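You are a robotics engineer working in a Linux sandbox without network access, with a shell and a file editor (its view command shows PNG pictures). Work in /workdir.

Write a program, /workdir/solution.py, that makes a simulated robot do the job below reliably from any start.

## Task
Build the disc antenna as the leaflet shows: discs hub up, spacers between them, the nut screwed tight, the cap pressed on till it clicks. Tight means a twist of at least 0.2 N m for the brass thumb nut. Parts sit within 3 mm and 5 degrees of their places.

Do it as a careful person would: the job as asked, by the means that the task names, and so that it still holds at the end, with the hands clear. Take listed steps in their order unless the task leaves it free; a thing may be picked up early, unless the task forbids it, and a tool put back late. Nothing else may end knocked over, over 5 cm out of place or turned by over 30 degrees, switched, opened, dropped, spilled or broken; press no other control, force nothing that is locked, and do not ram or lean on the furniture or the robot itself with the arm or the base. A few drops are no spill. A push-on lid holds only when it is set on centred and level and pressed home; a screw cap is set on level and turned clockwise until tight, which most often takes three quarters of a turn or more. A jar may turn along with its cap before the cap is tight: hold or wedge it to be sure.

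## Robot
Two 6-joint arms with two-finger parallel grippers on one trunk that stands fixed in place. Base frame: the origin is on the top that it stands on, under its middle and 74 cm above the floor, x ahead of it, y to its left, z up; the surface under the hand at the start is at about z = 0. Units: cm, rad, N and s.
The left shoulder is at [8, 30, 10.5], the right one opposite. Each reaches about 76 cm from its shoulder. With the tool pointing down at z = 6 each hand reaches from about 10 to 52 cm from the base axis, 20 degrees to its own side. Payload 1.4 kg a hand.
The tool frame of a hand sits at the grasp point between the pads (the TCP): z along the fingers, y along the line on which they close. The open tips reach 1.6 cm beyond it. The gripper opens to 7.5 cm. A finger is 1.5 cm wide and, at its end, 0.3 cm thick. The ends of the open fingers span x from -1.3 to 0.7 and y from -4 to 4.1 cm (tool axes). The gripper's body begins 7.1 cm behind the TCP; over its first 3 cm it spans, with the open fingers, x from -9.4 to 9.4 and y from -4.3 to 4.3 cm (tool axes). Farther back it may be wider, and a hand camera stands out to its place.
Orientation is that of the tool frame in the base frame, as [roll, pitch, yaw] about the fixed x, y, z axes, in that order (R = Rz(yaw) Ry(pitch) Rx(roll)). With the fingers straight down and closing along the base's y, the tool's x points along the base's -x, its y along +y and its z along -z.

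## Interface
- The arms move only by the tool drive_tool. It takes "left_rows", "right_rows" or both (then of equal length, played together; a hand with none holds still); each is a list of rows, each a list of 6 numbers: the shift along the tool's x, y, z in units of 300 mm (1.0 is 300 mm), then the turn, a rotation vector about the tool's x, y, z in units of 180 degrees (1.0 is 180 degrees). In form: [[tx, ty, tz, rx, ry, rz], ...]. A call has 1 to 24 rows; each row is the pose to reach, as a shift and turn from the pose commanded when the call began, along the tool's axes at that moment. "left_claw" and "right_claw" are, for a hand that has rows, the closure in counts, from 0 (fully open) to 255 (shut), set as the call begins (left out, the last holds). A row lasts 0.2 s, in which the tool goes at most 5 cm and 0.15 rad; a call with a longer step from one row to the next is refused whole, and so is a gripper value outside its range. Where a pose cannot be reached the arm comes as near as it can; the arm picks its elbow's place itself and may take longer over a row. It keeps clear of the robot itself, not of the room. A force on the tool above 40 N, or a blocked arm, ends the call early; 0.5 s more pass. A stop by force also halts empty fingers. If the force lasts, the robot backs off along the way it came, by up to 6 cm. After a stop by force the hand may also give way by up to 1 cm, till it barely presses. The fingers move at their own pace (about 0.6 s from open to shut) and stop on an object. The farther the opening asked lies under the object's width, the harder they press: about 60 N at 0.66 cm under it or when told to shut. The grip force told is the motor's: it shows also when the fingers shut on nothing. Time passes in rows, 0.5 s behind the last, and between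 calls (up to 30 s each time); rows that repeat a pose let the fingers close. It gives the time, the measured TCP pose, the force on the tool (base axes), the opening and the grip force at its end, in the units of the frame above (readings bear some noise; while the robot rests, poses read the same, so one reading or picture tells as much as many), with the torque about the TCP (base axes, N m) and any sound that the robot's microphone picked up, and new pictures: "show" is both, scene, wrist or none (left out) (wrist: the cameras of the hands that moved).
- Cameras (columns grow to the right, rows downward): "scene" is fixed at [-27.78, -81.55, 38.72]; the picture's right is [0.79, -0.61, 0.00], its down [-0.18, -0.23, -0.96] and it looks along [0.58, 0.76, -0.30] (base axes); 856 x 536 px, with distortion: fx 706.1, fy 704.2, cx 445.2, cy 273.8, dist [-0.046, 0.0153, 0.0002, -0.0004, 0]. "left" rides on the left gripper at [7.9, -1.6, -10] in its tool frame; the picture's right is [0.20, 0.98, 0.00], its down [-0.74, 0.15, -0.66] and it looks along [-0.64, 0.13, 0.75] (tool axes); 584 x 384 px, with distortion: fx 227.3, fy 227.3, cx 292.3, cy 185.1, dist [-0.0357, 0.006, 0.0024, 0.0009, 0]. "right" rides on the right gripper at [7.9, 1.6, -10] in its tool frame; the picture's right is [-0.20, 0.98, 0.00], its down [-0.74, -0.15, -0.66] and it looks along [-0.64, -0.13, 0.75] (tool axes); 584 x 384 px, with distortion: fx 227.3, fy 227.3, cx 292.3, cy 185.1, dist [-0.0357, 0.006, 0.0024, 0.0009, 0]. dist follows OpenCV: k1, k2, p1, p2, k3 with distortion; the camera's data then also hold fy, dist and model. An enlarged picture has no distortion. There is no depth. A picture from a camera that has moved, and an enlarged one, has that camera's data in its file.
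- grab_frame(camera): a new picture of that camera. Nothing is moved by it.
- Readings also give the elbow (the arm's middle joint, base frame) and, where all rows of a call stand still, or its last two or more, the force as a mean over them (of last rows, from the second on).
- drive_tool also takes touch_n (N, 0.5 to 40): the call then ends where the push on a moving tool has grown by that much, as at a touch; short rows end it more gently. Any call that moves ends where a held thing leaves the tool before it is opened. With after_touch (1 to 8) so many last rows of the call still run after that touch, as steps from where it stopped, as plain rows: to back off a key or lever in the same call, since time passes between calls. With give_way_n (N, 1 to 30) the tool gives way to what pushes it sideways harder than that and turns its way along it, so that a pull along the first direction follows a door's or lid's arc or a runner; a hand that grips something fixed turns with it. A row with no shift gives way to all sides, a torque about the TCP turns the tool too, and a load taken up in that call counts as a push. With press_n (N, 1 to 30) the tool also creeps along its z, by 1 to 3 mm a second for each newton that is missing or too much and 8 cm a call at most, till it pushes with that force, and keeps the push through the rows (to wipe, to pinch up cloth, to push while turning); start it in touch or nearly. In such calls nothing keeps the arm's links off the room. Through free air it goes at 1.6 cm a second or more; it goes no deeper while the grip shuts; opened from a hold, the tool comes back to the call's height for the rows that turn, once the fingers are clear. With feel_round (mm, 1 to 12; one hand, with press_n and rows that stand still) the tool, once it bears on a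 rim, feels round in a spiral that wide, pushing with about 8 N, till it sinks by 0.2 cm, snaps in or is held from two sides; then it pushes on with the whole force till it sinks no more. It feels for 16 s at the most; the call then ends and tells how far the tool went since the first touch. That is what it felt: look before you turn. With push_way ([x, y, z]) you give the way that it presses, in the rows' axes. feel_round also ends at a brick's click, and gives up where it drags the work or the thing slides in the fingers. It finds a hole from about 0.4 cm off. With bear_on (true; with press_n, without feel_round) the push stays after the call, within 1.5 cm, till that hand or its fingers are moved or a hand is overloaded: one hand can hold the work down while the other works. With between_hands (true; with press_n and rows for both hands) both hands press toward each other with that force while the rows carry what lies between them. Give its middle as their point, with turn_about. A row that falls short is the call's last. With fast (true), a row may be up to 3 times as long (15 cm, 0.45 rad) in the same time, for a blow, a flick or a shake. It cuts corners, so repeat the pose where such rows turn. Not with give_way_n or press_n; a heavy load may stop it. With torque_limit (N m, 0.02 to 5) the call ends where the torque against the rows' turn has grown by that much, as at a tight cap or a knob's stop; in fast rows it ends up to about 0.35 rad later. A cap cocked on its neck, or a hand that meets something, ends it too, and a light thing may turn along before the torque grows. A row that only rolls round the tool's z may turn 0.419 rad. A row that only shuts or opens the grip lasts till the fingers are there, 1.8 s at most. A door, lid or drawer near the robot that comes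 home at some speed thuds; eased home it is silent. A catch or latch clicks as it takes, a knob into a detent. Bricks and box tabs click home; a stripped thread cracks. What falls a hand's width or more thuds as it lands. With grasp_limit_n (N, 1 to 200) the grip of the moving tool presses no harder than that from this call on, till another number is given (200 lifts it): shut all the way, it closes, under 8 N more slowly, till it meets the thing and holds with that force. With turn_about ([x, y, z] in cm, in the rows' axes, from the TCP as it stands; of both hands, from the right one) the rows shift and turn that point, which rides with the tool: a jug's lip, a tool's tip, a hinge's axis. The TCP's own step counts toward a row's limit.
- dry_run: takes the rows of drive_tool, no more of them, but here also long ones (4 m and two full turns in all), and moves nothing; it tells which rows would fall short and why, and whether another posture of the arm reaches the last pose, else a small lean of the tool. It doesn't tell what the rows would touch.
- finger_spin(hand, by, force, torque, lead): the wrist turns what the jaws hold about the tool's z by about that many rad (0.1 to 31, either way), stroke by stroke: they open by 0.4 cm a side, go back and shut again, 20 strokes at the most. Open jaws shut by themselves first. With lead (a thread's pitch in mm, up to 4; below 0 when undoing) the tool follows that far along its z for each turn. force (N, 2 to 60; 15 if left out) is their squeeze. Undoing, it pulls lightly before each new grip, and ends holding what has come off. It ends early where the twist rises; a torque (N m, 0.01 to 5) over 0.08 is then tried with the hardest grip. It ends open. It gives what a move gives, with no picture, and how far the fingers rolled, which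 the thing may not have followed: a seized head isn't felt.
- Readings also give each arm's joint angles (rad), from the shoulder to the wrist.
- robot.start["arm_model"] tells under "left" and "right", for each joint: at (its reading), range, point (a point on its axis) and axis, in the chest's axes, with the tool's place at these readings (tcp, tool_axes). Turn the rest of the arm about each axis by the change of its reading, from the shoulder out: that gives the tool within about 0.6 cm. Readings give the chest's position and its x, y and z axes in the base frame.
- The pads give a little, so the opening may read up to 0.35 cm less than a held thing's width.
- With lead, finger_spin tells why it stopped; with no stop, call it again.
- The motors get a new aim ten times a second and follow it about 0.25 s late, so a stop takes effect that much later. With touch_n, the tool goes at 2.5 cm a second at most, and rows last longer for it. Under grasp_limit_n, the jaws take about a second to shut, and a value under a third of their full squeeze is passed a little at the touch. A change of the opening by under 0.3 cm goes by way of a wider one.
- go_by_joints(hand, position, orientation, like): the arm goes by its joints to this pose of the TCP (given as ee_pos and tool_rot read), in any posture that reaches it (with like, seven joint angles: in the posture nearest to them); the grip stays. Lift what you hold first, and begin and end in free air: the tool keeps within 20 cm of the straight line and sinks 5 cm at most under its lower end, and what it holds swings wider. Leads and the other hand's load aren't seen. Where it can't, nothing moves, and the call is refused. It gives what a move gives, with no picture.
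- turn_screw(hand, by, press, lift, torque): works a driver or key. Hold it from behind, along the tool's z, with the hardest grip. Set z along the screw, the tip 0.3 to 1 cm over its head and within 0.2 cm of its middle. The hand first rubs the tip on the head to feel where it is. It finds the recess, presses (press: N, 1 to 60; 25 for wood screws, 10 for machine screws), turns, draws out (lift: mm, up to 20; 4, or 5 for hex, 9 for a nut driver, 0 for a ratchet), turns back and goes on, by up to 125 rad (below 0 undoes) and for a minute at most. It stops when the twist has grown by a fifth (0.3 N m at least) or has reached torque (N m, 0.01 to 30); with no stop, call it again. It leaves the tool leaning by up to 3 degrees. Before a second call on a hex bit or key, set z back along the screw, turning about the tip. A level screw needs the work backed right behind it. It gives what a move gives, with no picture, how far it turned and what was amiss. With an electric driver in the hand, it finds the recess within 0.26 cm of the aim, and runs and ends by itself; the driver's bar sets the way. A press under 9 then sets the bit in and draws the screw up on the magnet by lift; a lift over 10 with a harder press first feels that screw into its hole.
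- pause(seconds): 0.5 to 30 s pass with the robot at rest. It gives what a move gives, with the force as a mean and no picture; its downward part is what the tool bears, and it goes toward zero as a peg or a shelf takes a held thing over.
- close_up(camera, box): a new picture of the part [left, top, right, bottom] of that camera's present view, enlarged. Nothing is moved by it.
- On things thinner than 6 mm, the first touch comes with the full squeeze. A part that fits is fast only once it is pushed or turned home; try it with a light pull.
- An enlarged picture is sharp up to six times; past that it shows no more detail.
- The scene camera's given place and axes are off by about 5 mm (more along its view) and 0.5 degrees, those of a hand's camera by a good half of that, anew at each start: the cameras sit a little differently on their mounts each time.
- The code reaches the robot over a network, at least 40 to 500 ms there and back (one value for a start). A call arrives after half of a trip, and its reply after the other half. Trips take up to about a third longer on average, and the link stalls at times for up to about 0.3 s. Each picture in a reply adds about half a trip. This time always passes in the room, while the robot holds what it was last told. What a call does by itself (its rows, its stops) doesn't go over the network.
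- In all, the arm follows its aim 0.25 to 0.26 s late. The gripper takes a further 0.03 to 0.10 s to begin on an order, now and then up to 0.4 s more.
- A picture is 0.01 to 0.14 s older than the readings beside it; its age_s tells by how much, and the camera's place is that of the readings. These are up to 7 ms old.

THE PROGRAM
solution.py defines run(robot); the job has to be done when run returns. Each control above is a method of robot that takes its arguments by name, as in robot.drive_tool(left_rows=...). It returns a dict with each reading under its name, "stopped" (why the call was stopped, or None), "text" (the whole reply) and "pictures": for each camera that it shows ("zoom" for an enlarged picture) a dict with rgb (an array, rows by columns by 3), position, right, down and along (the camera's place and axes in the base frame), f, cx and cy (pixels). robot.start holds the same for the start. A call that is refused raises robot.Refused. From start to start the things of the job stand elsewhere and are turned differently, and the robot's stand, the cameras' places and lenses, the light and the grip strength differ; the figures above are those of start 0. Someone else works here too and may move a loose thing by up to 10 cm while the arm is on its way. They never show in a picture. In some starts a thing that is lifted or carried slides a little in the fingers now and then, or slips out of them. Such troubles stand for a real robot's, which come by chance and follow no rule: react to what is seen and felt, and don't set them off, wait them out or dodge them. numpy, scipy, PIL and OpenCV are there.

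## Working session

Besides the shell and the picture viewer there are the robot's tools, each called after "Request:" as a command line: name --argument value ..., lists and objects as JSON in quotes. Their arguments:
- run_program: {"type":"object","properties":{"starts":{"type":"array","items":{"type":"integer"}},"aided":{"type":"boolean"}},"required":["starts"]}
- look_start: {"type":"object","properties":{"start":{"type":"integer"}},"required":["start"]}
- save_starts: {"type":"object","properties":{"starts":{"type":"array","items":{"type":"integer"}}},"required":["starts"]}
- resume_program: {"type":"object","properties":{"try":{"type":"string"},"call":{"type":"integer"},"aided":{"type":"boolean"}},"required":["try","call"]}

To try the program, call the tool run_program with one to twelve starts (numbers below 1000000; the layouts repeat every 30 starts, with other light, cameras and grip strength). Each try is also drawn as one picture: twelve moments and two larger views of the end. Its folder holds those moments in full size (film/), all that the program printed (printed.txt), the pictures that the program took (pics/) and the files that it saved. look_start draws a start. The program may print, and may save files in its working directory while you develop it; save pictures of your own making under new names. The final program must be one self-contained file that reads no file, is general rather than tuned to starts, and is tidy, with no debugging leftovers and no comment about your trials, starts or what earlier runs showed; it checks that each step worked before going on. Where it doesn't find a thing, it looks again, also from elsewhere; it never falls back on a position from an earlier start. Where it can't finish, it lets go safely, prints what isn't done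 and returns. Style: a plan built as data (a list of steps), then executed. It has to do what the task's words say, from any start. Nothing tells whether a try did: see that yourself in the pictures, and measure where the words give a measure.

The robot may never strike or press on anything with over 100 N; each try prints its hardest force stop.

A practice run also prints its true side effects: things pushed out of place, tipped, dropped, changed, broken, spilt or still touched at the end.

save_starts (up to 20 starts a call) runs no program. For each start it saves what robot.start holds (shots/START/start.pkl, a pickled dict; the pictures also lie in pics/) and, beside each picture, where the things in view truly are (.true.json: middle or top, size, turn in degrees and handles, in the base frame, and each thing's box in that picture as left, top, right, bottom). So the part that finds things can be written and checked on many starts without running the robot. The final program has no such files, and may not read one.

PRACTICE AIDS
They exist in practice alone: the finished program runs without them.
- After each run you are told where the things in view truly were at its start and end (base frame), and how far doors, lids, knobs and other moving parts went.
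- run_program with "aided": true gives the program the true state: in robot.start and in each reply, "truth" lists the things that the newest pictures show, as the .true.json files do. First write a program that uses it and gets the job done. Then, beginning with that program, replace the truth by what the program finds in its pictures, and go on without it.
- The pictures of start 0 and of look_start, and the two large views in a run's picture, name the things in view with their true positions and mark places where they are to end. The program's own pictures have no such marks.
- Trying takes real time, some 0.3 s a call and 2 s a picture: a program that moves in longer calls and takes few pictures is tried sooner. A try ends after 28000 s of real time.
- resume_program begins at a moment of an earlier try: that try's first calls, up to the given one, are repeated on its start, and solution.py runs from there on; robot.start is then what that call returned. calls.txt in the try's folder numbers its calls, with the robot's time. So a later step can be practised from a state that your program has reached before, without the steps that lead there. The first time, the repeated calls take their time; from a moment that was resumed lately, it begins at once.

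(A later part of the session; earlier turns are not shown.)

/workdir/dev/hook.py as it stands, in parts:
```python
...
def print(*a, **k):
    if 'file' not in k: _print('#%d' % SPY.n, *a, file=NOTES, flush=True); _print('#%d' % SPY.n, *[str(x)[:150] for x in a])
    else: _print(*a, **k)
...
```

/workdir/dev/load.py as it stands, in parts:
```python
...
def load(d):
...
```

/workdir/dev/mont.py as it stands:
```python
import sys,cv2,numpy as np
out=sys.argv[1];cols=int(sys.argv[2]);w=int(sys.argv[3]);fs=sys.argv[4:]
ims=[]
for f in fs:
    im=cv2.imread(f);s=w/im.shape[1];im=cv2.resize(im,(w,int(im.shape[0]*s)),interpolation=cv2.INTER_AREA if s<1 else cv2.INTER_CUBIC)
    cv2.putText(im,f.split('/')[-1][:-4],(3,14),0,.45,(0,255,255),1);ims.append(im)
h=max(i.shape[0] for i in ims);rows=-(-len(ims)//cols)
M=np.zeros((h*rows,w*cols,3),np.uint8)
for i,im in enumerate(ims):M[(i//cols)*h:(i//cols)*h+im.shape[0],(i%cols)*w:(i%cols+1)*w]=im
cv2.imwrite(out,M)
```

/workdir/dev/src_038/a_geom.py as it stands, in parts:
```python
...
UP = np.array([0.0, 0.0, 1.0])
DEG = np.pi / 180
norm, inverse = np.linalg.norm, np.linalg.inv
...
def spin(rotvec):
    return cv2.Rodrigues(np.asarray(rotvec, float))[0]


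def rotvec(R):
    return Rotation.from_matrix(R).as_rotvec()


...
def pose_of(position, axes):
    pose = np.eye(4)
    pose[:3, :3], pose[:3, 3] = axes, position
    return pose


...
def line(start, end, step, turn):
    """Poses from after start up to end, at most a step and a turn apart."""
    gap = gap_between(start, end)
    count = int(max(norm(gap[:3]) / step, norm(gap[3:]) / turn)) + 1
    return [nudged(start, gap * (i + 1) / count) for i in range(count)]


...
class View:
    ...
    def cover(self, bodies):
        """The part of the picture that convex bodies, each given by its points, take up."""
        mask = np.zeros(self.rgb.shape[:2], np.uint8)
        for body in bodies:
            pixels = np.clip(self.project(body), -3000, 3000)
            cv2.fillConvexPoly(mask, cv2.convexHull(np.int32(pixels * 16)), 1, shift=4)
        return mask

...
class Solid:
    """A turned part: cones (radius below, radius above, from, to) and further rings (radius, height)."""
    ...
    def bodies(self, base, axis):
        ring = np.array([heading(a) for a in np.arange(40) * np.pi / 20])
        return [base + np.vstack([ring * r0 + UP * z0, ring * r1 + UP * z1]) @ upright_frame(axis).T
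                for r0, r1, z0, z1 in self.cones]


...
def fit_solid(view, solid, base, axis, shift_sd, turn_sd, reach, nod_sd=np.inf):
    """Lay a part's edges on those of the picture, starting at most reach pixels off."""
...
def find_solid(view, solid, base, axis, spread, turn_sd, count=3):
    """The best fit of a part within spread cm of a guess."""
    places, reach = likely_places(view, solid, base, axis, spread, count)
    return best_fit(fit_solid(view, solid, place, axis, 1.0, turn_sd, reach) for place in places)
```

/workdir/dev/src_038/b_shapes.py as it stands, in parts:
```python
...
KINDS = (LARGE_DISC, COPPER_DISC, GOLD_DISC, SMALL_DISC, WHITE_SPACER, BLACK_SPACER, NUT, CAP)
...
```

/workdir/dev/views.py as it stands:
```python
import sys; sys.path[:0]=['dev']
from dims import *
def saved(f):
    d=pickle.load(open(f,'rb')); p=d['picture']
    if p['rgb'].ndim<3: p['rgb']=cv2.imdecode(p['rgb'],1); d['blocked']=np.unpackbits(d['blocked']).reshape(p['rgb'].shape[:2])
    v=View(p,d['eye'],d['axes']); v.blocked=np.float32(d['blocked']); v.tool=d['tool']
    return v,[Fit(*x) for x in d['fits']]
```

```bash
cd /workdir; awk '/===== put on the first white/,/#23[0-9] /' runs/038_start98/notes.txt | cut -c1-210 | grep -v learn | head -90
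```

```text
#85 ===== put on the first white spacer real 151 cpu 11
#91 sighting 0.08 [ 16.51 -13.06   0.4 ]
#92 inspect white spacer score 0.87 [-0.05 -0.13 -0.  ] [1.14 0.48] True
#92 azimuth 40 0.20 lean 32.00 []
#94 inspect white spacer score 0.85 [0.48 0.13 0.06] [ 1.2  -0.03] True
#97 inspect white spacer score 0.78 [-0.01 -0.02  0.05] [0.95 0.16] True
#100 down [ 0.02 -0.07 -0.06 -0.03  0.06 -0.06]
#101 gripped 1.38 49.80
#104 held score 0.77 [ 0.54 -0.01  1.76] [ 0.06 -0.02 -0.02] [-0.1  -0.68  0.06] 1.38
#106 held score 0.70 [0.6  0.   1.67] [ 0.11  0.03 -0.18] [-0.29  1.58  0.17] 1.38
#107 rod ('score 17.2', array([-0.02,  0.04, -0.04]), array([-0.09, -0.02,  0.  ]))
#109 rod ('score 18.0', array([0.03, 0.05, 0.05]), array([-0.11, -0.03,  0.  ]))
#113 rod ('score 18.0', array([ 0.1 , -0.05,  0.08]), array([-0.07,  0.01,  0.  ]))
#117 held score 0.78 [ 0.53 -0.02  1.78] [ 0.05  0.01 -0.09] [ 0.42 -1.57 -0.26] 1.38
#118 rod ('score 18.0', array([ 0.01, -0.22,  0.06]), array([ 0.07, -0.01,  0.  ]))
#119 shaft score 0.99 0.02
#123 enter (0, 0) [ 0.19  0.04 -0.26 -0.01 -0.79  0.25] [3.64 0.71 9.5 ] 0.03
#123 MISSED
#125 held score 0.79 [ 0.53 -0.02  1.78] [ 0.07  0.02 -0.11] [-0.   -0.03  0.  ] 1.38
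#131 enter (-0.24, 0) [ 0.16 -0.01 -0.28  0.21 -0.84 -0.06] [4.44 1.22 9.  ] 0.03
#131 MISSED
#133 held score 0.78 [ 0.53 -0.02  1.78] [ 0.1   0.03 -0.17] [ 0.06 -0.   -0.04] 1.38
#139 enter (-0.05, 0.19) [ 0.14  0.07 -0.31 -0.02 -0.84  0.02] [ 4.46 -0.11  9.4 ] 0.03
#139 MISSED
#141 held score 0.79 [ 0.53 -0.02  1.78] [ 0.14  0.04 -0.23] [-0.05 -0.01  0.03] 1.38
#147 enter (-0.05, -0.19) [ 0.1  -0.04 -0.39 -0.03 -0.84 -0.04] [4.61 0.54 8.6 ] 0.03
#147 MISSED
#149 held score 0.75 [ 0.53 -0.02  1.78] [ 0.21  0.06 -0.35] [ 0.12  0.03 -0.07] 1.38
#155 enter (0.24, 0) [ 0.09  0.02 -0.39  0.05 -0.42 -0.01] [3.35 0.22 5.9 ] 0.03
#155 MISSED
#157 held score 0.74 [ 0.53 -0.02  1.78] [ 0.27  0.07 -0.44] [-0.05 -0.02  0.03] 1.38
#163 enter (-0.48, 0) [-0.05  0.07 -0.77  0.03 -0.04  0.26] [8.93 0.18 6.  ] 0.03
#164 held score 0.76 [ 0.53 -0.02  1.78] [ 0.3   0.08 -0.5 ] [ 0.01 -0.01 -0.  ] 1.38
#169 lowered 6.50 6.55 [2.4, 7.2, 2.6]
#170 !! ['heard: thud']
#172 on rod white spacer score 0.61 [-0.46 -0.05 -0.57] [-0.58 -3.04  0.  ]
#172   go via 1 room 1.4
#174 on rod white spacer score 0.24 [-0.31 -0.03 -0.08] [-0.57  2.4   0.  ]
#176 on rod white spacer score 0.25 [-0.42  0.01  0.13] [0.14 0.96 0.  ]
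#178 on rod white spacer score 0.32 [-0.02  0.57  0.07] [ 0.32 -0.26  0.  ]
#179 ===== put on the copper disc real 294 cpu 16
#183 sighting 0.95 [31.87 31.81  0.4 ]
#184 inspect copper disc score 0.90 [ 0.03  0.05 -0.11] [ 0.04 -0.06] True
#184 azimuth 0 0.00 lean 32.00 []
#186 inspect copper disc score 0.89 [0.03 0.09 0.02] [-0.17 -0.12] True
#189 inspect copper disc score 0.76 [-0.01 -0.01  0.05] [-0.04  0.07] True
#192 down [ 0.04  0.04  0.03 -0.1  -0.16  0.2 ]
#193 gripped 1.48 50.20
#196 held score 0.79 [0.69 0.01 1.85] [ 0.    0.04 -0.04] [ 0.18  0.26 -0.11] 1.48
#198 held score 0.80 [0.69 0.01 1.85] [ 0.02 -0.   -0.03] [ 0.    0.03 -0.  ] 1.48
#199 rod ('score 17.9', array([-0.02, -0.01, -0.01]), array([ 0.06, -0.  ,  0.  ]))
#201 rod ('score 18.0', array([ 0.03, -0.07,  0.03]), array([ 0.06, -0.  ,  0.  ]))
#208 held score 0.78 [0.69 0.01 1.85] [ 0.07 -0.02 -0.12] [ 0.01 -0.01 -0.01] 1.48
#209 shaft score 0.95 0.04
#213 enter (0, 0) [ 0.14  0.02 -0.6   0.43 -0.28 -0.03] [2.01 2.04 3.2 ] -0.09
#214 held score 0.78 [0.69 0.01 1.85] [ 0.12 -0.03 -0.21] [-0. -0.  0.] 1.48
#219 lowered 6.50 6.35 [1.7, -1.6, 2.2]
#220 !! ['heard: thud']
#222 on rod copper disc score 0.79 [-0.07 -0.11 -1.05] [-0.14 -0.06  0.  ]
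#222   go via 1 room 0.0
#225 on rod copper disc score 0.75 [-0.04 -0.14 -1.09] [-0.18 -0.51  0.  ]
#227 on rod copper disc score 0.63 [-0.64 -0.13 -0.34] [-2.92 -1.4   0.  ]
#228 put on the copper disc: the copper disc is not seen in its place on the rod
#238 sighting 1.53 [18.85 43.64  0.4 ]
```

```bash
cd /workdir && awk '/===== put on the first white/,/#130 /' runs/038_start114/notes.txt | cut -c1-210 | head -50
```

```text
#96 ===== put on the first white spacer real 173 cpu 12
#98 sighting 0.29 [ 19.07 -24.78   0.4 ]
#99 inspect white spacer score 0.73 [-0.33 -0.25  0.77] [-2.99  5.49] True
#99       learn [-0.76  2.99 -5.49] chi 29.5
#99 azimuth -70 0.35 lean 32.00 []
#101 inspect white spacer score 0.70 [ 0.07 -0.37  0.57] [-0.91 -0.44] True
#101 WRONG COLOUR
#101 put on the first white spacer: the white spacer is no longer seen where it was
#106 sighting 0.38 [ 19.32 -24.78   0.4 ]
#107 askew 0.87 [ 0.3   0.23 -0.42] [-0.23 -0.18  0.96] upright 0.75
#107 inspect white spacer score 0.87 [ 0.3   0.23 -0.42] [ 10.05 -13.05] False
#107 azimuth 70 7.49 lean 32.00 []
#109 inspect white spacer score 0.49 [-0.28 -0.16  1.19] [ 9.78 -1.62] False
#109 put on the first white spacer: the white spacer is no longer seen where it was
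#116 sighting 0.42 [ 19.32 -24.78   0.4 ]
#117 askew 0.87 [ 0.38  0.16 -0.46] [-0.27 -0.11  0.96] upright 0.76
#117 inspect white spacer score 0.87 [ 0.38  0.16 -0.46] [  6.42 -15.71] False
#117 azimuth -70 12.71 lean 32.00 []
#119 inspect white spacer score 0.60 [-0.51 -0.64  0.93] [-0.79 -0.69] False
#119 WRONG COLOUR
#119 put on the first white spacer: the white spacer is no longer seen where it was
#125 sighting 0.40 [ 19.32 -24.78   0.4 ]
#126 askew 0.86 [ 0.33  0.26 -0.44] [-0.23 -0.18  0.96] upright 0.71
#126 inspect white spacer score 0.86 [ 0.33  0.26 -0.44] [ 10.19 -13.13] False
#126 azimuth 70 9.84 lean 32.00 []
#128 inspect white spacer score 0.50 [-0.35 -0.13  1.17] [ 8.93 -1.55] False
#128 put on the first white spacer: the white spacer is no longer seen where it was
#135 sighting 0.40 [ 19.2  -24.78   0.4 ]
#136 askew 0.86 [ 0.43  0.24 -0.42] [-0.23 -0.18  0.96] upright 0.75
#136 inspect white spacer score 0.86 [ 0.43  0.24 -0.42] [ 10.16 -13.31] False
#136 azimuth 60 11.71 lean 32.00 []
#138 inspect white spacer score 0.48 [-0.31 -0.13  1.15] [10.74 -3.27] False
#138 put on the first white spacer: the white spacer is no longer seen where it was
#144 sighting 0.42 [ 19.32 -24.78   0.4 ]
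#145 askew 0.87 [ 0.34  0.15 -0.42] [-0.27 -0.11  0.96] upright 0.73
#145 inspect white spacer score 0.87 [ 0.34  0.15 -0.42] [  6.59 -15.33] False
#145 azimuth -70 13.66 lean 32.00 []
#147 inspect white spacer score 0.59 [-0.4  -0.76  0.8 ] [-0.76 -1.12] False
#147 WRONG COLOUR
#147 put on the first white spacer: the white spacer is no longer seen where it was
#151 Not done: put on the first white spacer; put on the copper disc; put on the second white spacer; put on the gold disc; put on the first black spacer; put on the first small silver disc; put on the second b
```

```bash
cd /workdir/dev && R=../runs/038_start114; python mont.py /tmp/b.png 3 520 $R/pics/$(ls $R/pics | grep right.png | awk -F_ '$1>=96' | head -1) $R/o0099_inspect.jpg $R/o0101_inspect.jpg $R/o0107_inspect.jpg $R/o0109_inspect.jpg $R/o0119_inspect.jpg; R=../runs/038_start98;  python mont.py /tmp/c.png 3 520 $R/o0117_held.jpg $R/o0118_rod.jpg $R/o0119_shaft.jpg $R/o0125_held.jpg $R/o0157_held.jpg $R/o0164_held.jpg $R/o0172_onrod.jpg $R/o0174_onrod.jpg $R/o0176_onrod.jpg
```

```text
(no output)
```

View /tmp/b.png

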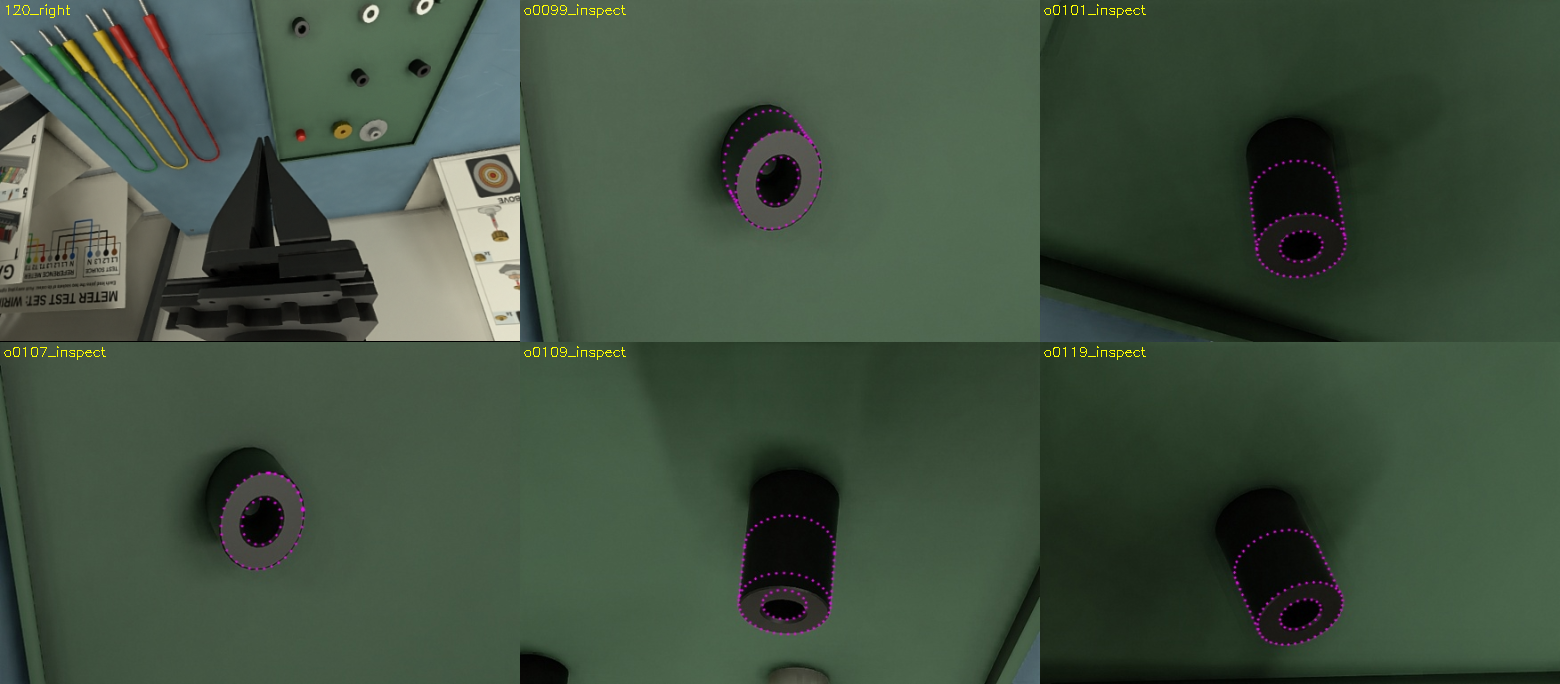

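View /tmp/c.png

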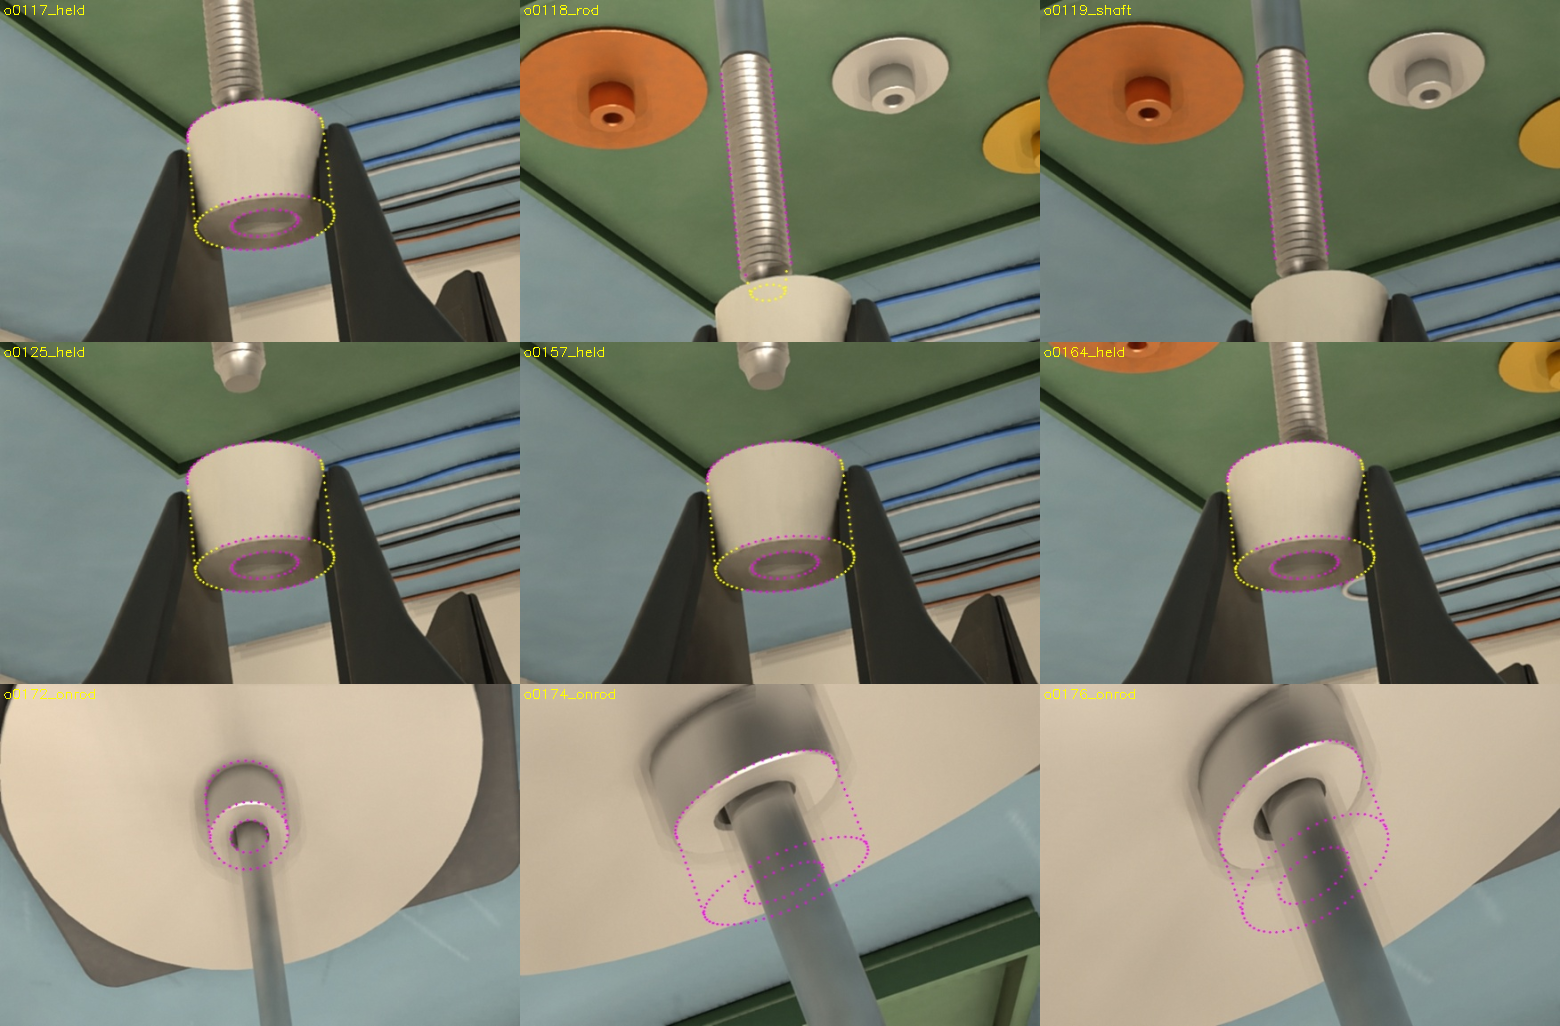

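```bash
cd /workdir && cat > dev/tone.py <<'E'
import sys,glob,re; sys.path[:0]=['dev']
from views import *
import collections
K={k.name:k for k in KINDS}; R=collections.defaultdict(list)
for d in sorted(glob.glob('runs/03[1-9]_*')):
    for l in open(d+'/notes.txt'):
        m=re.match(r'#(\d+) inspect (.*) score ([\d.]+)',l)
        if m and float(m[3])>.57 and m[2] in('white spacer','black spacer'):
            f='%s/o%04d_inspect.pkl'%(d,int(m[1]))
            try: v,(fit,)=saved(f)
            except Exception as e: continue
            k=K[m[2]]; inside=v.cover(k.solid.bodies(fit.base,fit.axis)); around=cv2.dilate(inside,np.ones((41,41),np.uint8))-inside
            own,other=(v.rgb[mask>v.blocked]+3 for mask in (inside,around))
            b=np.percentile(own[:,0],85); o=np.median(other[:,1])
            R[m[2]].append((round(float(b/o),2),int(b),round(float(np.median(own[:,0])/o),2),f[5:-12]))
r=sorted(R['white spacer']); print(len(r)); [print(x) for x in r[:42]]
r=sorted(R['black spacer']); print(len(r)); [print(x) for x in r[-10:]]
E
python dev/tone.py
```

```text
222
(0.54, 27, 0.22, '038_start114/o0147')
(0.56, 29, 0.23, '038_start114/o0119')
(0.56, 37, 0.27, '037_start61/o0169')
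(0.61, 57, 0.22, '033_start68/o0288')
(0.62, 29, 0.26, '038_start114/o0101')
(0.93, 75, 0.22, '033_start68/o0297')
(0.94, 78, 0.23, '033_start68/o0305')
(0.96, 243, 0.59, '033_start66/o0313')
(0.97, 77, 0.94, '038_start114/o0117')
(0.98, 91, 0.78, '038_start114/o0099')
(0.99, 85, 0.94, '038_start114/o0136')
(0.99, 89, 0.94, '038_start114/o0126')
(0.99, 90, 0.95, '038_start114/o0145')
(1.0, 80, 0.95, '038_start114/o0107')
(1.0, 257, 0.79, '033_start66/o0341')
(1.04, 258, 0.87, '033_start66/o0343')
(1.08, 257, 0.86, '033_start66/o0346')
(1.09, 50, 0.46, '037_start61/o0172')
(1.1, 122, 1.06, '033_start68/o0286')
(1.1, 125, 1.05, '033_start68/o0303')
(1.11, 113, 1.08, '033_start68/o0096')
(1.12, 120, 1.08, '033_start68/o0295')
(1.15, 227, 1.12, '033_start68/o0100')
(1.19, 258, 1.19, '036_start66/o0191')
(1.26, 258, 1.25, '033_start66/o0100')
(1.27, 258, 1.27, '033_start66/o0155')
(1.29, 172, 0.9, '033_start68/o0102')
(1.33, 150, 0.93, '033_start68/o0105')
(1.34, 258, 1.26, '036_start66/o0196')
(1.34, 258, 1.33, '036_start66/o0193')
(1.35, 258, 1.19, '033_start66/o0103')
(1.36, 117, 1.3, '037_start61/o0212')
(1.38, 258, 1.37, '033_start66/o0098')
(1.39, 258, 1.39, '036_start66/o0211')
(1.41, 258, 1.4, '033_start66/o0160')
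(1.46, 258, 1.45, '033_start66/o0157')
(1.52, 96, 1.22, '033_start89/o0189')
(1.53, 150, 1.24, '033_start71/o0188')
(1.58, 258, 1.58, '036_start66/o0213')
(1.61, 159, 1.18, '033_start76/o0098')
(1.61, 161, 1.29, '033_start63/o0205')
(1.62, 117, 1.33, '033_start89/o0103')
300
(0.92, 86, 0.39, '038_start114/o0014')
(0.93, 92, 0.21, '033_start62/o0471')
(0.93, 103, 0.4, '031_start37/o0014')
(0.99, 94, 0.21, '031_start32/o0509')
(1.06, 123, 0.72, '033_start68/o0014')
(1.06, 123, 0.72, '036_start68/o0014')
(1.06, 123, 0.72, '037_start68/o0014')
(1.07, 76, 0.28, '033_start62/o0474')
(1.08, 90, 0.28, '031_start32/o0512')
(1.14, 132, 0.85, '038_start98/o0015')
```

```bash
cd /workdir && cat > /tmp/s.py <<'E'
import sys,glob,re,json; sys.path[:0]=['dev']
from views import *
for d in ['runs/038_start98','runs/038_start96']:
    L=pickle.load(open(d+'/log.pkl','rb')); byn={e['n']:e for e in L}; ref={}
    for f in sorted(glob.glob(d+'/o0*_held.pkl'))[:22]:
        n=int(f.split('/o')[1][:4]); p=pickle.load(open(f,'rb'))['picture']
        e=max((e for e in L if e['n']<n and e['name']=='drive_tool'),key=lambda e:e['n']); side='left' if 'left_rows' in e['kw'] else 'right'
        r=e['r']; T=pose_of(r[side+'_ee_pos'],Rotation.from_euler('xyz',r[side+'_tool_rot']).as_matrix())
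        C=pose_of(p['position'],spin(rotvec(np.array([p['right'],p['down'],p['along']]).T)))
        M=inverse(T)@C; 
        z=byn[n]['r']
        print(n,side,M[:3,3],np.array(z[side+'_ee_pos'])-r[side+'_ee_pos'] if side+'_ee_pos' in z else list(z)[:9], len(e['kw'][side+'_rows']))
E
python /tmp/s.py
```

```text
58 left [  7.78   -1.551 -10.033] ['stopped', 'text', '3.32 times; it has an f, cx and cy of its own', 'truth'] 3
60 left [  7.935  -1.492 -10.056] ['stopped', 'text', '3.29 times; it has an f, cx and cy of its own', 'truth'] 20
70 left [  7.927  -1.531 -10.076] ['stopped', 'text', '3.38 times; it has an f, cx and cy of its own', 'truth'] 2
76 left [  7.956  -1.567 -10.098] ['stopped', 'text', '3.40 times; it has an f, cx and cy of its own', 'truth'] 2
104 right [  7.908   1.686 -10.145] ['stopped', 'text', '5.98 times; it has an f, cx and cy of its own', 'truth'] 3
106 right [  7.857   1.614 -10.102] ['stopped', 'text', '5.93 times; it has an f, cx and cy of its own', 'truth'] 16
117 right [  7.874   1.626 -10.104] ['stopped', 'text', '5.93 times; it has an f, cx and cy of its own', 'truth'] 2
125 right [  7.896   1.626 -10.135] ['stopped', 'text', '5.93 times; it has an f, cx and cy of its own', 'truth'] 2
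133 right [  7.914   1.646 -10.135] ['stopped', 'text', '5.93 times; it has an f, cx and cy of its own', 'truth'] 2
141 right [  7.909   1.638 -10.204] ['stopped', 'text', '5.93 times; it has an f, cx and cy of its own', 'truth'] 2
149 right [  7.933   1.62  -10.158] ['stopped', 'text', '5.93 times; it has an f, cx and cy of its own', 'truth'] 2
157 right [  7.906   1.617 -10.143] ['stopped', 'text', '5.93 times; it has an f, cx and cy of its own', 'truth'] 2
164 right [  7.905   1.635 -10.074] ['stopped', 'text', '5.93 times; it has an f, cx and cy of its own', 'truth'] 2
196 left [  7.856  -1.485 -10.087] ['stopped', 'text', '4.64 times; it has an f, cx and cy of its own', 'truth'] 3
198 left [  7.905  -1.519 -10.104] ['stopped', 'text', '4.66 times; it has an f, cx and cy of its own', 'truth'] 16
208 left [  7.907  -1.575 -10.085] ['stopped', 'text', '4.82 times; it has an f, cx and cy of its own', 'truth'] 2
214 left [  7.941  -1.53  -10.069] ['stopped', 'text', '4.82 times; it has an f, cx and cy of its own', 'truth'] 2
69 left [  7.802  -1.563 -10.011] ['stopped', 'text', '3.30 times; it has an f, cx and cy of its own', 'truth'] 3
71 left [  7.788  -1.481 -10.005] ['stopped', 'text', '3.26 times; it has an f, cx and cy of its own', 'truth'] 16
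81 left [ 7.808 -1.477 -9.976] ['stopped', 'text', '3.32 times; it has an f, cx and cy of its own', 'truth'] 2
87 left [  7.795  -1.458 -10.019] ['stopped', 'text', '3.32 times; it has an f, cx and cy of its own', 'truth'] 2
111 right [  7.896   1.546 -10.176] ['stopped', 'text', '5.98 times; it has an f, cx and cy of its own', 'truth'] 3
113 right [  7.844   1.702 -10.124] ['stopped', 'text', '5.97 times; it has an f, cx and cy of its own', 'truth'] 18
124 right [  7.779   1.664 -10.169] ['stopped', 'text', '5.97 times; it has an f, cx and cy of its own', 'truth'] 2
131 right [  7.891   1.682 -10.13 ] ['stopped', 'text', '5.97 times; it has an f, cx and cy of its own', 'truth'] 2
155 left [ 7.76  -1.483 -9.996] ['stopped', 'text', '4.66 times; it has an f, cx and cy of its own', 'truth'] 3
157 left [  7.787  -1.537 -10.006] ['stopped', 'text', '4.63 times; it has an f, cx and cy of its own', 'truth'] 13
167 left [ 7.779 -1.485 -9.988] ['stopped', 'text', '4.74 times; it has an f, cx and cy of its own', 'truth'] 2
174 left [  7.86   -1.505 -10.036] ['stopped', 'text', '4.59 times; it has an f, cx and cy of its own', 'truth'] 2
181 left [ 7.795 -1.53  -9.995] ['stopped', 'text', '4.74 times; it has an f, cx and cy of its own', 'truth'] 2
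205 right [  7.87    1.551 -10.148] ['stopped', 'text', '5.92 times; it has an f, cx and cy of its own', 'truth'] 3
207 right [  7.847   1.66  -10.133] ['stopped', 'text', '5.97 times; it has an f, cx and cy of its own', 'truth'] 15
218 right [  7.854   1.672 -10.111] ['stopped', 'text', '5.97 times; it has an f, cx and cy of its own', 'truth'] 2
225 right [  7.84    1.667 -10.124] ['stopped', 'text', '5.97 times; it has an f, cx and cy of its own', 'truth'] 2
249 left [ 7.749 -1.59  -9.992] ['stopped', 'text', '5.74 times; it has an f, cx and cy of its own', 'truth'] 3
251 left [ 7.777 -1.516 -9.975] ['stopped', 'text', '5.68 times; it has an f, cx and cy of its own', 'truth'] 16
262 left [  7.753  -1.499 -10.009] ['stopped', 'text', '5.86 times; it has an f, cx and cy of its own', 'truth'] 2
268 left [ 7.821 -1.459 -9.987] ['stopped', 'text', '5.86 times; it has an f, cx and cy of its own', 'truth'] 2
292 right [  7.868   1.544 -10.18 ] ['stopped', 'text', '5.97 times; it has an f, cx and cy of its own', 'truth'] 3
```

```bash
cd /workdir && cat > /tmp/s.py <<'E'
import sys,glob,re,json,gzip; sys.path[:0]=['dev']
from views import *
for d in sorted(glob.glob('runs/038_*')):
    L=pickle.load(open(d+'/log.pkl','rb')); G={'left':[],'right':[]}
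    cp=pickle.load(gzip.open(d+'/cp0000.gz'))
    for f in sorted(glob.glob(d+'/o0*.pkl')):
        n=int(f.split('/o')[1][:4]); p=pickle.load(open(f,'rb'))['picture']
        side=L[n-1]['kw']['camera']
        e=max((e for e in L if e['n']<n and e['name']=='drive_tool' and side+'_rows' in e['kw']),key=lambda e:e['n'])
        r=e['r']; T=pose_of(r[side+'_ee_pos'],Rotation.from_euler('xyz',r[side+'_tool_rot']).as_matrix())
        C=pose_of(p['position'],spin(rotvec(np.array([p['right'],p['down'],p['along']]).T)))
        D=inverse(T)@C@inverse(cp['arms'][side]['mount'][1])
        G[side].append(np.r_[D[:3,3],rotvec(D[:3,:3])/DEG])
    for s,g in G.items(): print(d[9:],s,len(g),np.mean(g,0).round(2),np.std(g,0).round(2))
E
python /tmp/s.py; cat dev/enter.py
```

```text
start100 left 68 [0.05 0.04 0.05 0.05 0.01 0.01] [0.04 0.05 0.02 0.05 0.07 0.04]
start100 right 140 [-0.12  0.01  0.01  0.03 -0.12  0.04] [0.05 0.03 0.02 0.05 0.09 0.06]
start102 left 78 [0.   0.09 0.06 0.03 0.03 0.07] [0.04 0.06 0.03 0.05 0.08 0.04]
start102 right 150 [-0.09  0.02  0.01 -0.06 -0.01 -0.07] [0.04 0.02 0.02 0.06 0.06 0.06]
start103 left 68 [ 0.01  0.05  0.04 -0.05 -0.04  0.06] [0.03 0.05 0.02 0.05 0.06 0.04]
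start103 right 138 [-0.07  0.05  0.   -0.02 -0.03 -0.01] [0.04 0.03 0.02 0.06 0.07 0.06]
start107 left 66 [ 0.05  0.04  0.06  0.01 -0.01  0.05] [0.05 0.05 0.03 0.05 0.09 0.04]
start107 right 142 [-0.05  0.03 -0.02  0.04 -0.02 -0.07] [0.04 0.04 0.02 0.06 0.1  0.1 ]
start113 left 66 [ 0.02 -0.11 -0.07 -0.06 -0.04 -0.03] [0.03 0.05 0.03 0.04 0.07 0.04]
start113 right 136 [ 0.    0.04  0.02 -0.05 -0.03 -0.08] [0.04 0.04 0.02 0.08 0.07 0.07]
start114 left 20 [-0.02  0.04  0.05 -0.08  0.11  0.05] [0.07 0.04 0.04 0.04 0.1  0.04]
start114 right 20 [-0.02 -0.01  0.01  0.03 -0.01  0.01] [0.06 0.03 0.03 0.09 0.05 0.07]
start90 left 69 [-0.02 -0.11 -0.04 -0.01  0.06  0.08] [0.04 0.05 0.02 0.05 0.09 0.05]
start90 right 136 [ 0.01 -0.02  0.01  0.09  0.04 -0.08] [0.04 0.03 0.03 0.06 0.08 0.09]
start91 left 66 [ 0.03 -0.04 -0.05  0.02 -0.02  0.05] [0.03 0.04 0.03 0.04 0.06 0.04]
start91 right 136 [ 0.01  0.01 -0.01  0.02  0.05 -0.01] [0.03 0.03 0.02 0.06 0.06 0.05]
start95 left 67 [-0.   -0.13 -0.08  0.09 -0.12 -0.04] [0.05 0.06 0.04 0.06 0.05 0.06]
start95 right 137 [-0.    0.03 -0.01 -0.03 -0.02  0.01] [0.03 0.03 0.03 0.07 0.06 0.04]
start96 left 68 [ 0.09  0.09  0.04 -0.05  0.02  0.07] [0.04 0.04 0.02 0.05 0.08 0.04]
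start96 right 137 [-0.06  0.04 -0.01 -0.04  0.03  0.01] [0.04 0.05 0.02 0.07 0.09 0.08]
start98 left 42 [ 0.04 -0.03 -0.02 -0.02  0.01 -0.07] [0.06 0.03 0.04 0.05 0.08 0.06]
start98 right 29 [ 0.    0.05 -0.03 -0.04  0.04 -0.04] [0.04 0.03 0.02 0.07 0.12 0.04]
start99 left 67 [-0.04  0.04  0.07  0.03 -0.   -0.  ] [0.05 0.02 0.03 0.04 0.07 0.04]
start99 right 137 [-0.08 -0.02  0.    0.09  0.02 -0.07] [0.03 0.02 0.02 0.04 0.07 0.06]
import pickle,sys,re,numpy as np
np.set_printoptions(precision=2,suppress=True,linewidth=220)
for R in sys.argv[1:]:
    L={e['n']:e for e in pickle.load(open(R+'/log.pkl','rb'))}
    lines=open(R+'/notes.txt').read().split('\n'); print(R)
    for i,l in enumerate(lines):
        if 'enter (0, 0)' not in l: continue
        n=int(l.split()[0][1:]); 
        step=[x for x in lines[:i] if '=====' in x][-1].split('===== ')[1].split(' real')[0][11:]
        j=max(k for k in range(i) if 'held score' in lines[k]); m=int(lines[j].split()[0][1:])
        e=L[m]; side=e['kw']['camera']; T=e['r'].get('truth',[])
        foot=[t for t in T if t['name']=='antenna foot']; part=[t for t in T if t['foot_top_z'][0]>20.3]
        if not foot or not part: print(step,'no truth'); continue
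        f=np.array(foot[0]['centre'][:2]); p=np.array(part[0]['centre'][:2]); root=np.array([6,30 if side=='left' else -30])
        u=(f-root)/np.linalg.norm(f-root); v=np.array([-u[1],u[0]])
        k=max(k for k in range(j) if 'held score' in lines[k])
        rods=[]
        for x in lines[k:i]:
            g=re.search(r"rod \('score ([\d.]+)', array\(\[([^\]]*)\]",x) or re.search(r"on rod .* score ([\d.]+) \[([^\]]*)\]",x)
            if g: rods.append('%s:%+.2f'%(g.group(1),float(g.group(2).replace(',',' ').split()[0])))
            elif 'rod None' in x: rods.append('None')
        tries=0; 
        for x in lines[i:]:
            if 'enter' in x: tries+=1
            if 'lowered' in x or 'press ' in x or 'does not' in x: break
        print('  %-26s %s #%d r=%.0f true rad %+.2f lat %+.2f z %.1f tries %d'%(step,side[0],m,np.linalg.norm(f-root),(p-f)@u,(p-f)@v,part[0]['foot_top_z'][0],tries),' '.join(rods))
```

```bash
cd /workdir && cat > dev/tries.py <<'E'
import sys,re,glob
for R in sorted(glob.glob('runs/%s_*'%sys.argv[1])):
    out=[];cur=None
    for l in open(R+'/notes.txt'):
        if '=====' in l:
            if cur is not None: out.append(cur)
            cur=0 if 'put on' in l or 'press on' in l else None
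        elif ' enter (' in l and cur is not None: cur+=1
    out.append(cur); print(R,out)
E
python dev/tries.py 038; python dev/enter.py runs/038_start{100,95,113} | cut -c1-130
```

```text
runs/038_start100 [1, 1, 1, 1, 1, 1, 1, 1, 1, 1, 2, 1, 1]
runs/038_start102 [1, 1, 4, 1, 1, 1, 1, 1, 4, 1, 1, 2, 1]
runs/038_start103 [1, 1, 1, 1, 1, 4, 1, 1, 1, 1, 1, 1, 1]
runs/038_start107 [1, 1, 1, 1, 1, 1, 1, 1, 1, 1, 1, 1, 1]
runs/038_start113 [1, 1, 1, 1, 1, 1, 1, 1, 1, 2, 1, 1, 1]
runs/038_start114 [2, 0]
runs/038_start90 [1, 1, 1, 1, 1, 1, 1, 1, 1, 1, 1, 2, 1]
runs/038_start91 [1, 1, 1, 1, 1, 1, 1, 1, 1, 1, 2, 1, 1]
runs/038_start95 [1, 1, 1, 1, 1, 1, 1, 1, 1, 1, 1, 1, 1]
runs/038_start96 [1, 1, 2, 1, 1, 1, 2, 1, 1, 1, 1, 2, 1]
runs/038_start98 [1, 6, 1]
runs/038_start99 [2, 1, 1, 1, 1, 1, 1, 1, 1, 1, 2, 2, 1]
runs/038_start100
  large silver disc          l #84 r=31 true rad +0.00 lat +0.00 z 20.7 tries 1 18.1:+0.02 18.1:+0.05
  first white spacer         r #127 r=35 true rad +0.13 lat -0.05 z 20.9 tries 1 18.1:+0.02 18.1:-0.05 18.0:+0.09 18.2:+0.03
  copper disc                l #172 r=31 true rad -0.09 lat +0.04 z 20.8 tries 1 18.1:+0.03 18.1:+0.07
  second white spacer        r #215 r=35 true rad -0.04 lat +0.09 z 21.0 tries 1 18.0:-0.10 18.2:-0.02 18.0:+0.01 18.2:-0.01
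  gold disc                  l #259 r=31 true rad -0.09 lat +0.04 z 20.8 tries 1 18.0:+0.03 18.1:+0.03 14.9:-0.03
  first black spacer         r #302 r=35 true rad -0.04 lat +0.09 z 21.0 tries 1 17.8:-0.04 18.2:-0.01 17.7:+0.01 18.2:+0.02
  first small silver disc    l #346 r=31 true rad -0.09 lat +0.04 z 20.8 tries 1 18.0:+0.05 18.1:-0.01 17.8:-0.01
  second black spacer        r #389 r=35 true rad +0.00 lat +0.00 z 21.0 tries 1 18.0:-0.02 18.2:-0.01 18.1:-0.01 18.2:-0.01
  second small silver disc   l #435 r=31 true rad +0.00 lat +0.00 z 20.9 tries 1 18.0:-0.01 18.1:+0.04 18.0:+0.00
  third black spacer         r #478 r=35 true rad -0.05 lat -0.13 z 21.0 tries 1 18.1:+0.03 18.2:-0.01 18.0:+0.01 18.2:+0.05
  third small silver disc    r #521 r=35 true rad +0.22 lat -0.01 z 21.0 tries 2 16.2:-0.18 18.1:+0.02 18.1:-0.03
  nut                        r #567 r=35 true rad +0.01 lat +0.22 z 21.1 tries 1 0.84:-0.00 0.78:+0.00 0.77:+0.01
  e cap till it clicks       r #884 r=35 true rad +0.05 lat +0.13 z 21.0 tries 1 0.84:+0.08 0.82:+0.06 0.82:+0.00
runs/038_start95
  large silver disc          l #74 r=40 true rad -0.04 lat -0.09 z 20.9 tries 1 18.1:+0.03 18.2:-0.02Traceback (most recent call last):
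  File "/workdir/dev/enter.py", line 12, in <module>
    foot=[t for t in T if t['name']=='antenna foot']; part=[t for t in T if t['foot_top_z'][0]>20.3]
                                                                            ~^^^^^^^^^^^^^^
KeyError: 'foot_top_z'
```

```bash
cd /workdir && awk '/===== press on/,0' runs/038_start107/notes.txt | cut -c1-200 | head -60; grep -n -A22 '^#41[0-5] ' runs/038_start102/notes.txt | cut -c1-200 | grep -v learn | head -40
```

```text
#799 ===== press on the cap till it clicks real 1577 cpu 60
#803 sighting 0.02 [ 37.28 -38.54   0.4 ]
#804 inspect red cap score 0.82 [-0.17  0.15  0.47] [-1.54 -1.74] True
#804       learn [-0.47  1.54  1.74] chi 5.9
#804 azimuth -30 0.15 lean 32.00 [[-3.0, -2.6], [-2.9, -2.7], [-2.8, -2.7], [-2.7, -2.7], [-2.5, -2.7], [-2.4, -2.7]]
#806 inspect red cap score 0.87 [ 0.08 -0.02  0.18] [-2.26 -1.6 ] True
#806       learn [-0.18  2.26  1.6 ] chi 2.1
#809 inspect red cap score 0.77 [0.13 0.08 0.02] [-1.59 -1.15] True
#809       learn [-0.02  1.59  1.15] chi 0.3
#812 down [-0.   -0.11  0.05 -0.05 -0.26 -0.27]
#813 gripped 1.26 58.90
#816 held score 0.91 [ 0.75 -0.02  2.14] [-0.05 -0.09  0.14] [ 0.18 -1.24 -0.11] 1.26
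#818 held score 0.86 [ 0.75 -0.02  2.14] [-0.05 -0.01  0.09] [ 0.14 -0.17 -0.08] 1.26
#819 on rod brass thumb nut score 0.87 [-0.4   0.77 -0.08] [0.24 0.04 0.  ]
#819       learn [ 0.87 -0.06  0.08 -0.09 -0.22] chi 37.8
#820 on rod brass thumb nut score 0.85 [-0.41  0.77 -0.07] [0.26 0.07 0.  ]
#820       learn [ 0.87 -0.05  0.07 -0.07 -0.26] chi 37.9
#820 press on the cap till it clicks: the right camera does not see the rod where it was
#823 held score 0.90 [ 0.75 -0.02  2.14] [-0.04 -0.01  0.07] [-0.09 -0.01  0.05] 1.26
#825 foot (0.6483511924743652, array([23.19,  1.69,  1.2 ]))
#827 foot (0.6483511924743652, array([23.19,  1.69,  1.2 ]))
#829 foot (0.6483511924743652, array([23.19,  1.69,  1.2 ]))
#832 foot (0.6483511924743652, array([23.19,  1.69,  1.2 ]))
#834 foot (0.6483511924743652, array([23.19,  1.69,  1.2 ]))
#836 foot (0.6483511924743652, array([23.19,  1.69,  1.2 ]))
#840 on rod brass thumb nut score 0.87 [ 0.97 -1.08 -0.04] [0.13 0.06 0.  ]
#840       learn [-1.41 -0.34  0.04 -0.01 -0.14] chi 0.2
#842 on rod brass thumb nut score 0.85 [ 0.01 -0.06 -0.03] [-0.17 -0.08  0.  ]
#842       learn [-0.06  0.02  0.03  0.01  0.19] chi 0.7
#844 on rod brass thumb nut score 0.80 [-0.    0.06  0.04] [ 0.09 -0.35  0.  ]
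#844       learn [ 0.06 -0.03 -0.04 -0.35  0.1 ] chi 0.8
#847 held score 0.88 [ 0.75 -0.02  2.14] [-0.03 -0.    0.05] [-0.01 -0.06  0.01] 1.26
#848 on rod brass thumb nut score 0.87 [ 0.01  0.15 -0.04] [0.18 0.13 0.  ]
#848       learn [ 0.12 -0.09  0.04  0.02 -0.22] chi 1.7
#851 on rod brass thumb nut score 0.87 [ 0.07 -0.26 -0.01] [0.06 0.02 0.  ]
#851       learn [-0.26  0.07  0.01 -0.02 -0.06] chi 8.8
#855 held score 0.89 [ 0.75 -0.01  2.15] [-0.02 -0.    0.03] [-0.11 -0.03  0.07] 1.26
#856 on rod brass thumb nut score 0.82 [-0.02  0.01 -0.02] [ 0.46 -0.16  0.  ]
#856       learn [ 0.01  0.02  0.02 -0.37 -0.32] chi 0.3
#860 enter (0, 0) [-0.03 -0.12 -0.72  0.04  0.09 -0.09] [7.   1.29 5.  ] -0.02
#861 held score 0.89 [ 0.74 -0.01  2.15] [-0.03 -0.01  0.05] [ 0.02 -0.   -0.01] 1.26
#862 press 0.00 -0.08 [3.1, 5.2, 6.3] 1.26
#863 press 0.30 -0.01 [1.3, 1.8, 10.2] 1.26
#864 press 0.60 0.04 [0.9, 0.3, 11.2] 1.26
#865 !! ['heard: snap']
#865 press 0.90 0.16 [-1.4, -0.1, 13.8] 1.26
#869 on rod red cap score 0.85 [ 0.11 -0.04  0.06] [ 0.12 -1.94  0.  ]
#869       learn [-0.08 -0.05 -0.06 -1.73  0.87] chi 1.3
#870 The antenna is built.
260:#410 down [-0.03 -0.1   0.06  0.09 -0.26 -0.51]
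261:#411 gripped 1.34 54.20
262:#414 held score 0.87 [ 0.87 -0.03  2.46] [-0.11 -0.1   0.14] [ 0.05  0.18 -0.03] 1.34
263:#415 !! ['heard: thud', 'stopped in row 13 (right hand): the held thing left the tool']
264:#415 put on the second black spacer: the right arm did not get there: stopped in row 13 (right hand): the held thing left the tool; the commanded pose is now the measured one
265-#419 sighting 0.11 [ 29.62 -21.06   0.4 ]
266-#420 askew 0.89 [-0.12 -0.02  0.03] [-0. -0.  1.] upright 0.89
267-#420 inspect black spacer score 0.89 [-0.12 -0.02  0.03] [ 0.27 -0.07] True
269-#420 azimuth 40 0.23 lean 32.00 [[-2.1, 3.3], [-1.9, 3.4], [-1.7, 3.3], [-1.5, 3.4], [-1.4, 3.3], [-1.1, 3.4]]
270-#422 inspect black spacer score 0.82 [0.07 0.04 0.03] [ 0.7  -0.46] True
272-#425 inspect black spacer score 0.73 [-0.02  0.02  0.05] [ 0.85 -0.6 ] True
274-#428 down [ 0.07  0.09  0.11  0.07 -0.23  0.03]
275-#429 gripped 1.32 53.70
276-#432 held score 0.85 [ 1.15 -0.03  2.27] [ 0.1  -0.05 -0.06] [ 0.44  0.3  -0.28] 1.32
277-#434 held score 0.88 [ 1.15 -0.03  2.26] [ 0.02  0.   -0.03] [ 0.01  0.01 -0.01] 1.32
278-#435 rod ('score 18.2', array([-0.02,  0.02, -0.01]), array([0.13, 0.02, 0.  ]))
280-#437 rod ('score 18.2', array([ 0.01,  0.05, -0.  ]), array([-0.18, -0.03,  0.  ]))
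282-#441 rod ('score 17.8', array([ 0.01, -0.01,  0.02]), array([ 0.24, -0.03,  0.  ]))
284-#445 held score 0.90 [ 1.14 -0.03  2.28] [-0.02 -0.    0.04] [ 0.02  0.03 -0.01] 1.32
285-#446 rod ('score 18.2', array([-0.01, -0.04,  0.02]), array([ 0.34, -0.05,  0.  ]))
```

```bash
cd /workdir && cat > /tmp/s.py <<'E'
import sys,glob,re,json,gzip; sys.path[:0]=['dev']
from views import *
HUB=Solid([(0.79,0.79,-0.01,0)],[(0.385,0)])
for f in sorted(glob.glob('runs/038_start98/o017*_onrod.pkl'))+sorted(glob.glob('runs/038_start9[56]/o01*_onrod.pkl'))+sorted(glob.glob('runs/033_start66/o01[0-9]*_onrod.pkl')):
    v,(fit,)=saved(f)
    d=f.split('/o')[0]; n=int(f.split('/o')[1][:4]); line=[l for l in open(d+'/notes.txt') if l.startswith('#%d on rod'%n)][0]
    if 'white' not in line: continue
    off=np.array([float(x) for x in re.search(r'\[([^\]]*)\]',line)[1].split()])
    a=np.arctan2(fit.base[1]+30,fit.base[0]-6); guess=fit.base-spin(UP*a)@off
    g=find_solid(v,HUB,guess,UP,0.3,1*DEG); h=fit_solid(v,HUB,guess,UP,0.1,1*DEG,10)
    print(f,line[:40].strip(),'| bare %.2f'%g.score,(g.base-guess).round(2),'%.2f'%h.score,(h.base-guess).round(2))
E
python /tmp/s.py
```

```text
runs/038_start98/o0172_onrod.pkl #172 on rod white spacer score 0.61 [-0. | bare 0.72 [ 0.15  0.13 -0.21] 0.70 [ 0.09 -0.02 -0.04]
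runs/038_start98/o0174_onrod.pkl #174 on rod white spacer score 0.24 [-0. | bare 0.67 [-0.05 -0.27 -0.04] 0.23 [-0.02  0.06  0.01]
runs/038_start98/o0176_onrod.pkl #176 on rod white spacer score 0.25 [-0. | bare 0.71 [-0.18  0.21 -0.37] 0.66 [-0.15  0.02 -0.18]
runs/038_start98/o0178_onrod.pkl #178 on rod white spacer score 0.32 [-0. | bare 0.69 [-0.06 -0.01 -0.2 ] 0.32 [-0.07 -0.03 -0.02]
runs/038_start95/o0133_onrod.pkl #133 on rod white spacer score 0.78 [ 0. | bare 0.62 [ 0.05  0.1  -0.17] 0.62 [-0.02  0.02 -0.04]
runs/038_start96/o0139_onrod.pkl #139 on rod white spacer score 0.74 [-0. | bare 0.53 [ 0.11 -0.01 -0.22] 0.53 [ 0.01 -0.08 -0.04]
runs/033_start66/o0139_onrod.pkl #139 on rod white spacer score 0.37 [-0. | bare 0.47 [ 0.25  0.19 -0.53] 0.43 [-0.04 -0.04 -0.05]
runs/033_start66/o0141_onrod.pkl #141 on rod white spacer score 0.00 [-0. | bare 0.00 [-0.02 -0.39 -0.17] 0.00 [0. 0. 0.]
runs/033_start66/o0143_onrod.pkl #143 on rod white spacer score 0.00 [-0. | bare 0.00 [-0.03 -0.37 -0.27] 0.00 [0. 0. 0.]
runs/033_start66/o0147_onrod.pkl #147 on rod white spacer score 0.00 [-0. | bare 0.00 [-0.32 -0.01 -0.32] 0.00 [0. 0. 0.]
runs/033_start66/o0149_onrod.pkl #149 on rod white spacer score 0.00 [-0. | bare 0.00 [-0.02 -0.39 -0.17] 0.00 [0. 0. 0.]
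runs/033_start66/o0151_onrod.pkl #151 on rod white spacer score 0.00 [-0. | bare 0.00 [-0.03 -0.37 -0.27] 0.00 [0. 0. 0.]
runs/033_start66/o0195_onrod.pkl #195 on rod white spacer score 0.31 [-0. | bare 0.36 [-0.03 -0.04 -0.09] 0.36 [-0.05 -0.05 -0.07]
runs/033_start66/o0197_onrod.pkl #197 on rod white spacer score 0.00 [-0. | bare 0.00 [-0.02 -0.39 -0.17] 0.00 [0. 0. 0.]
runs/033_start66/o0199_onrod.pkl #199 on rod white spacer score 0.00 [-0. | bare 0.00 [-0.03 -0.37 -0.27] 0.00 [0. 0. 0.]
```

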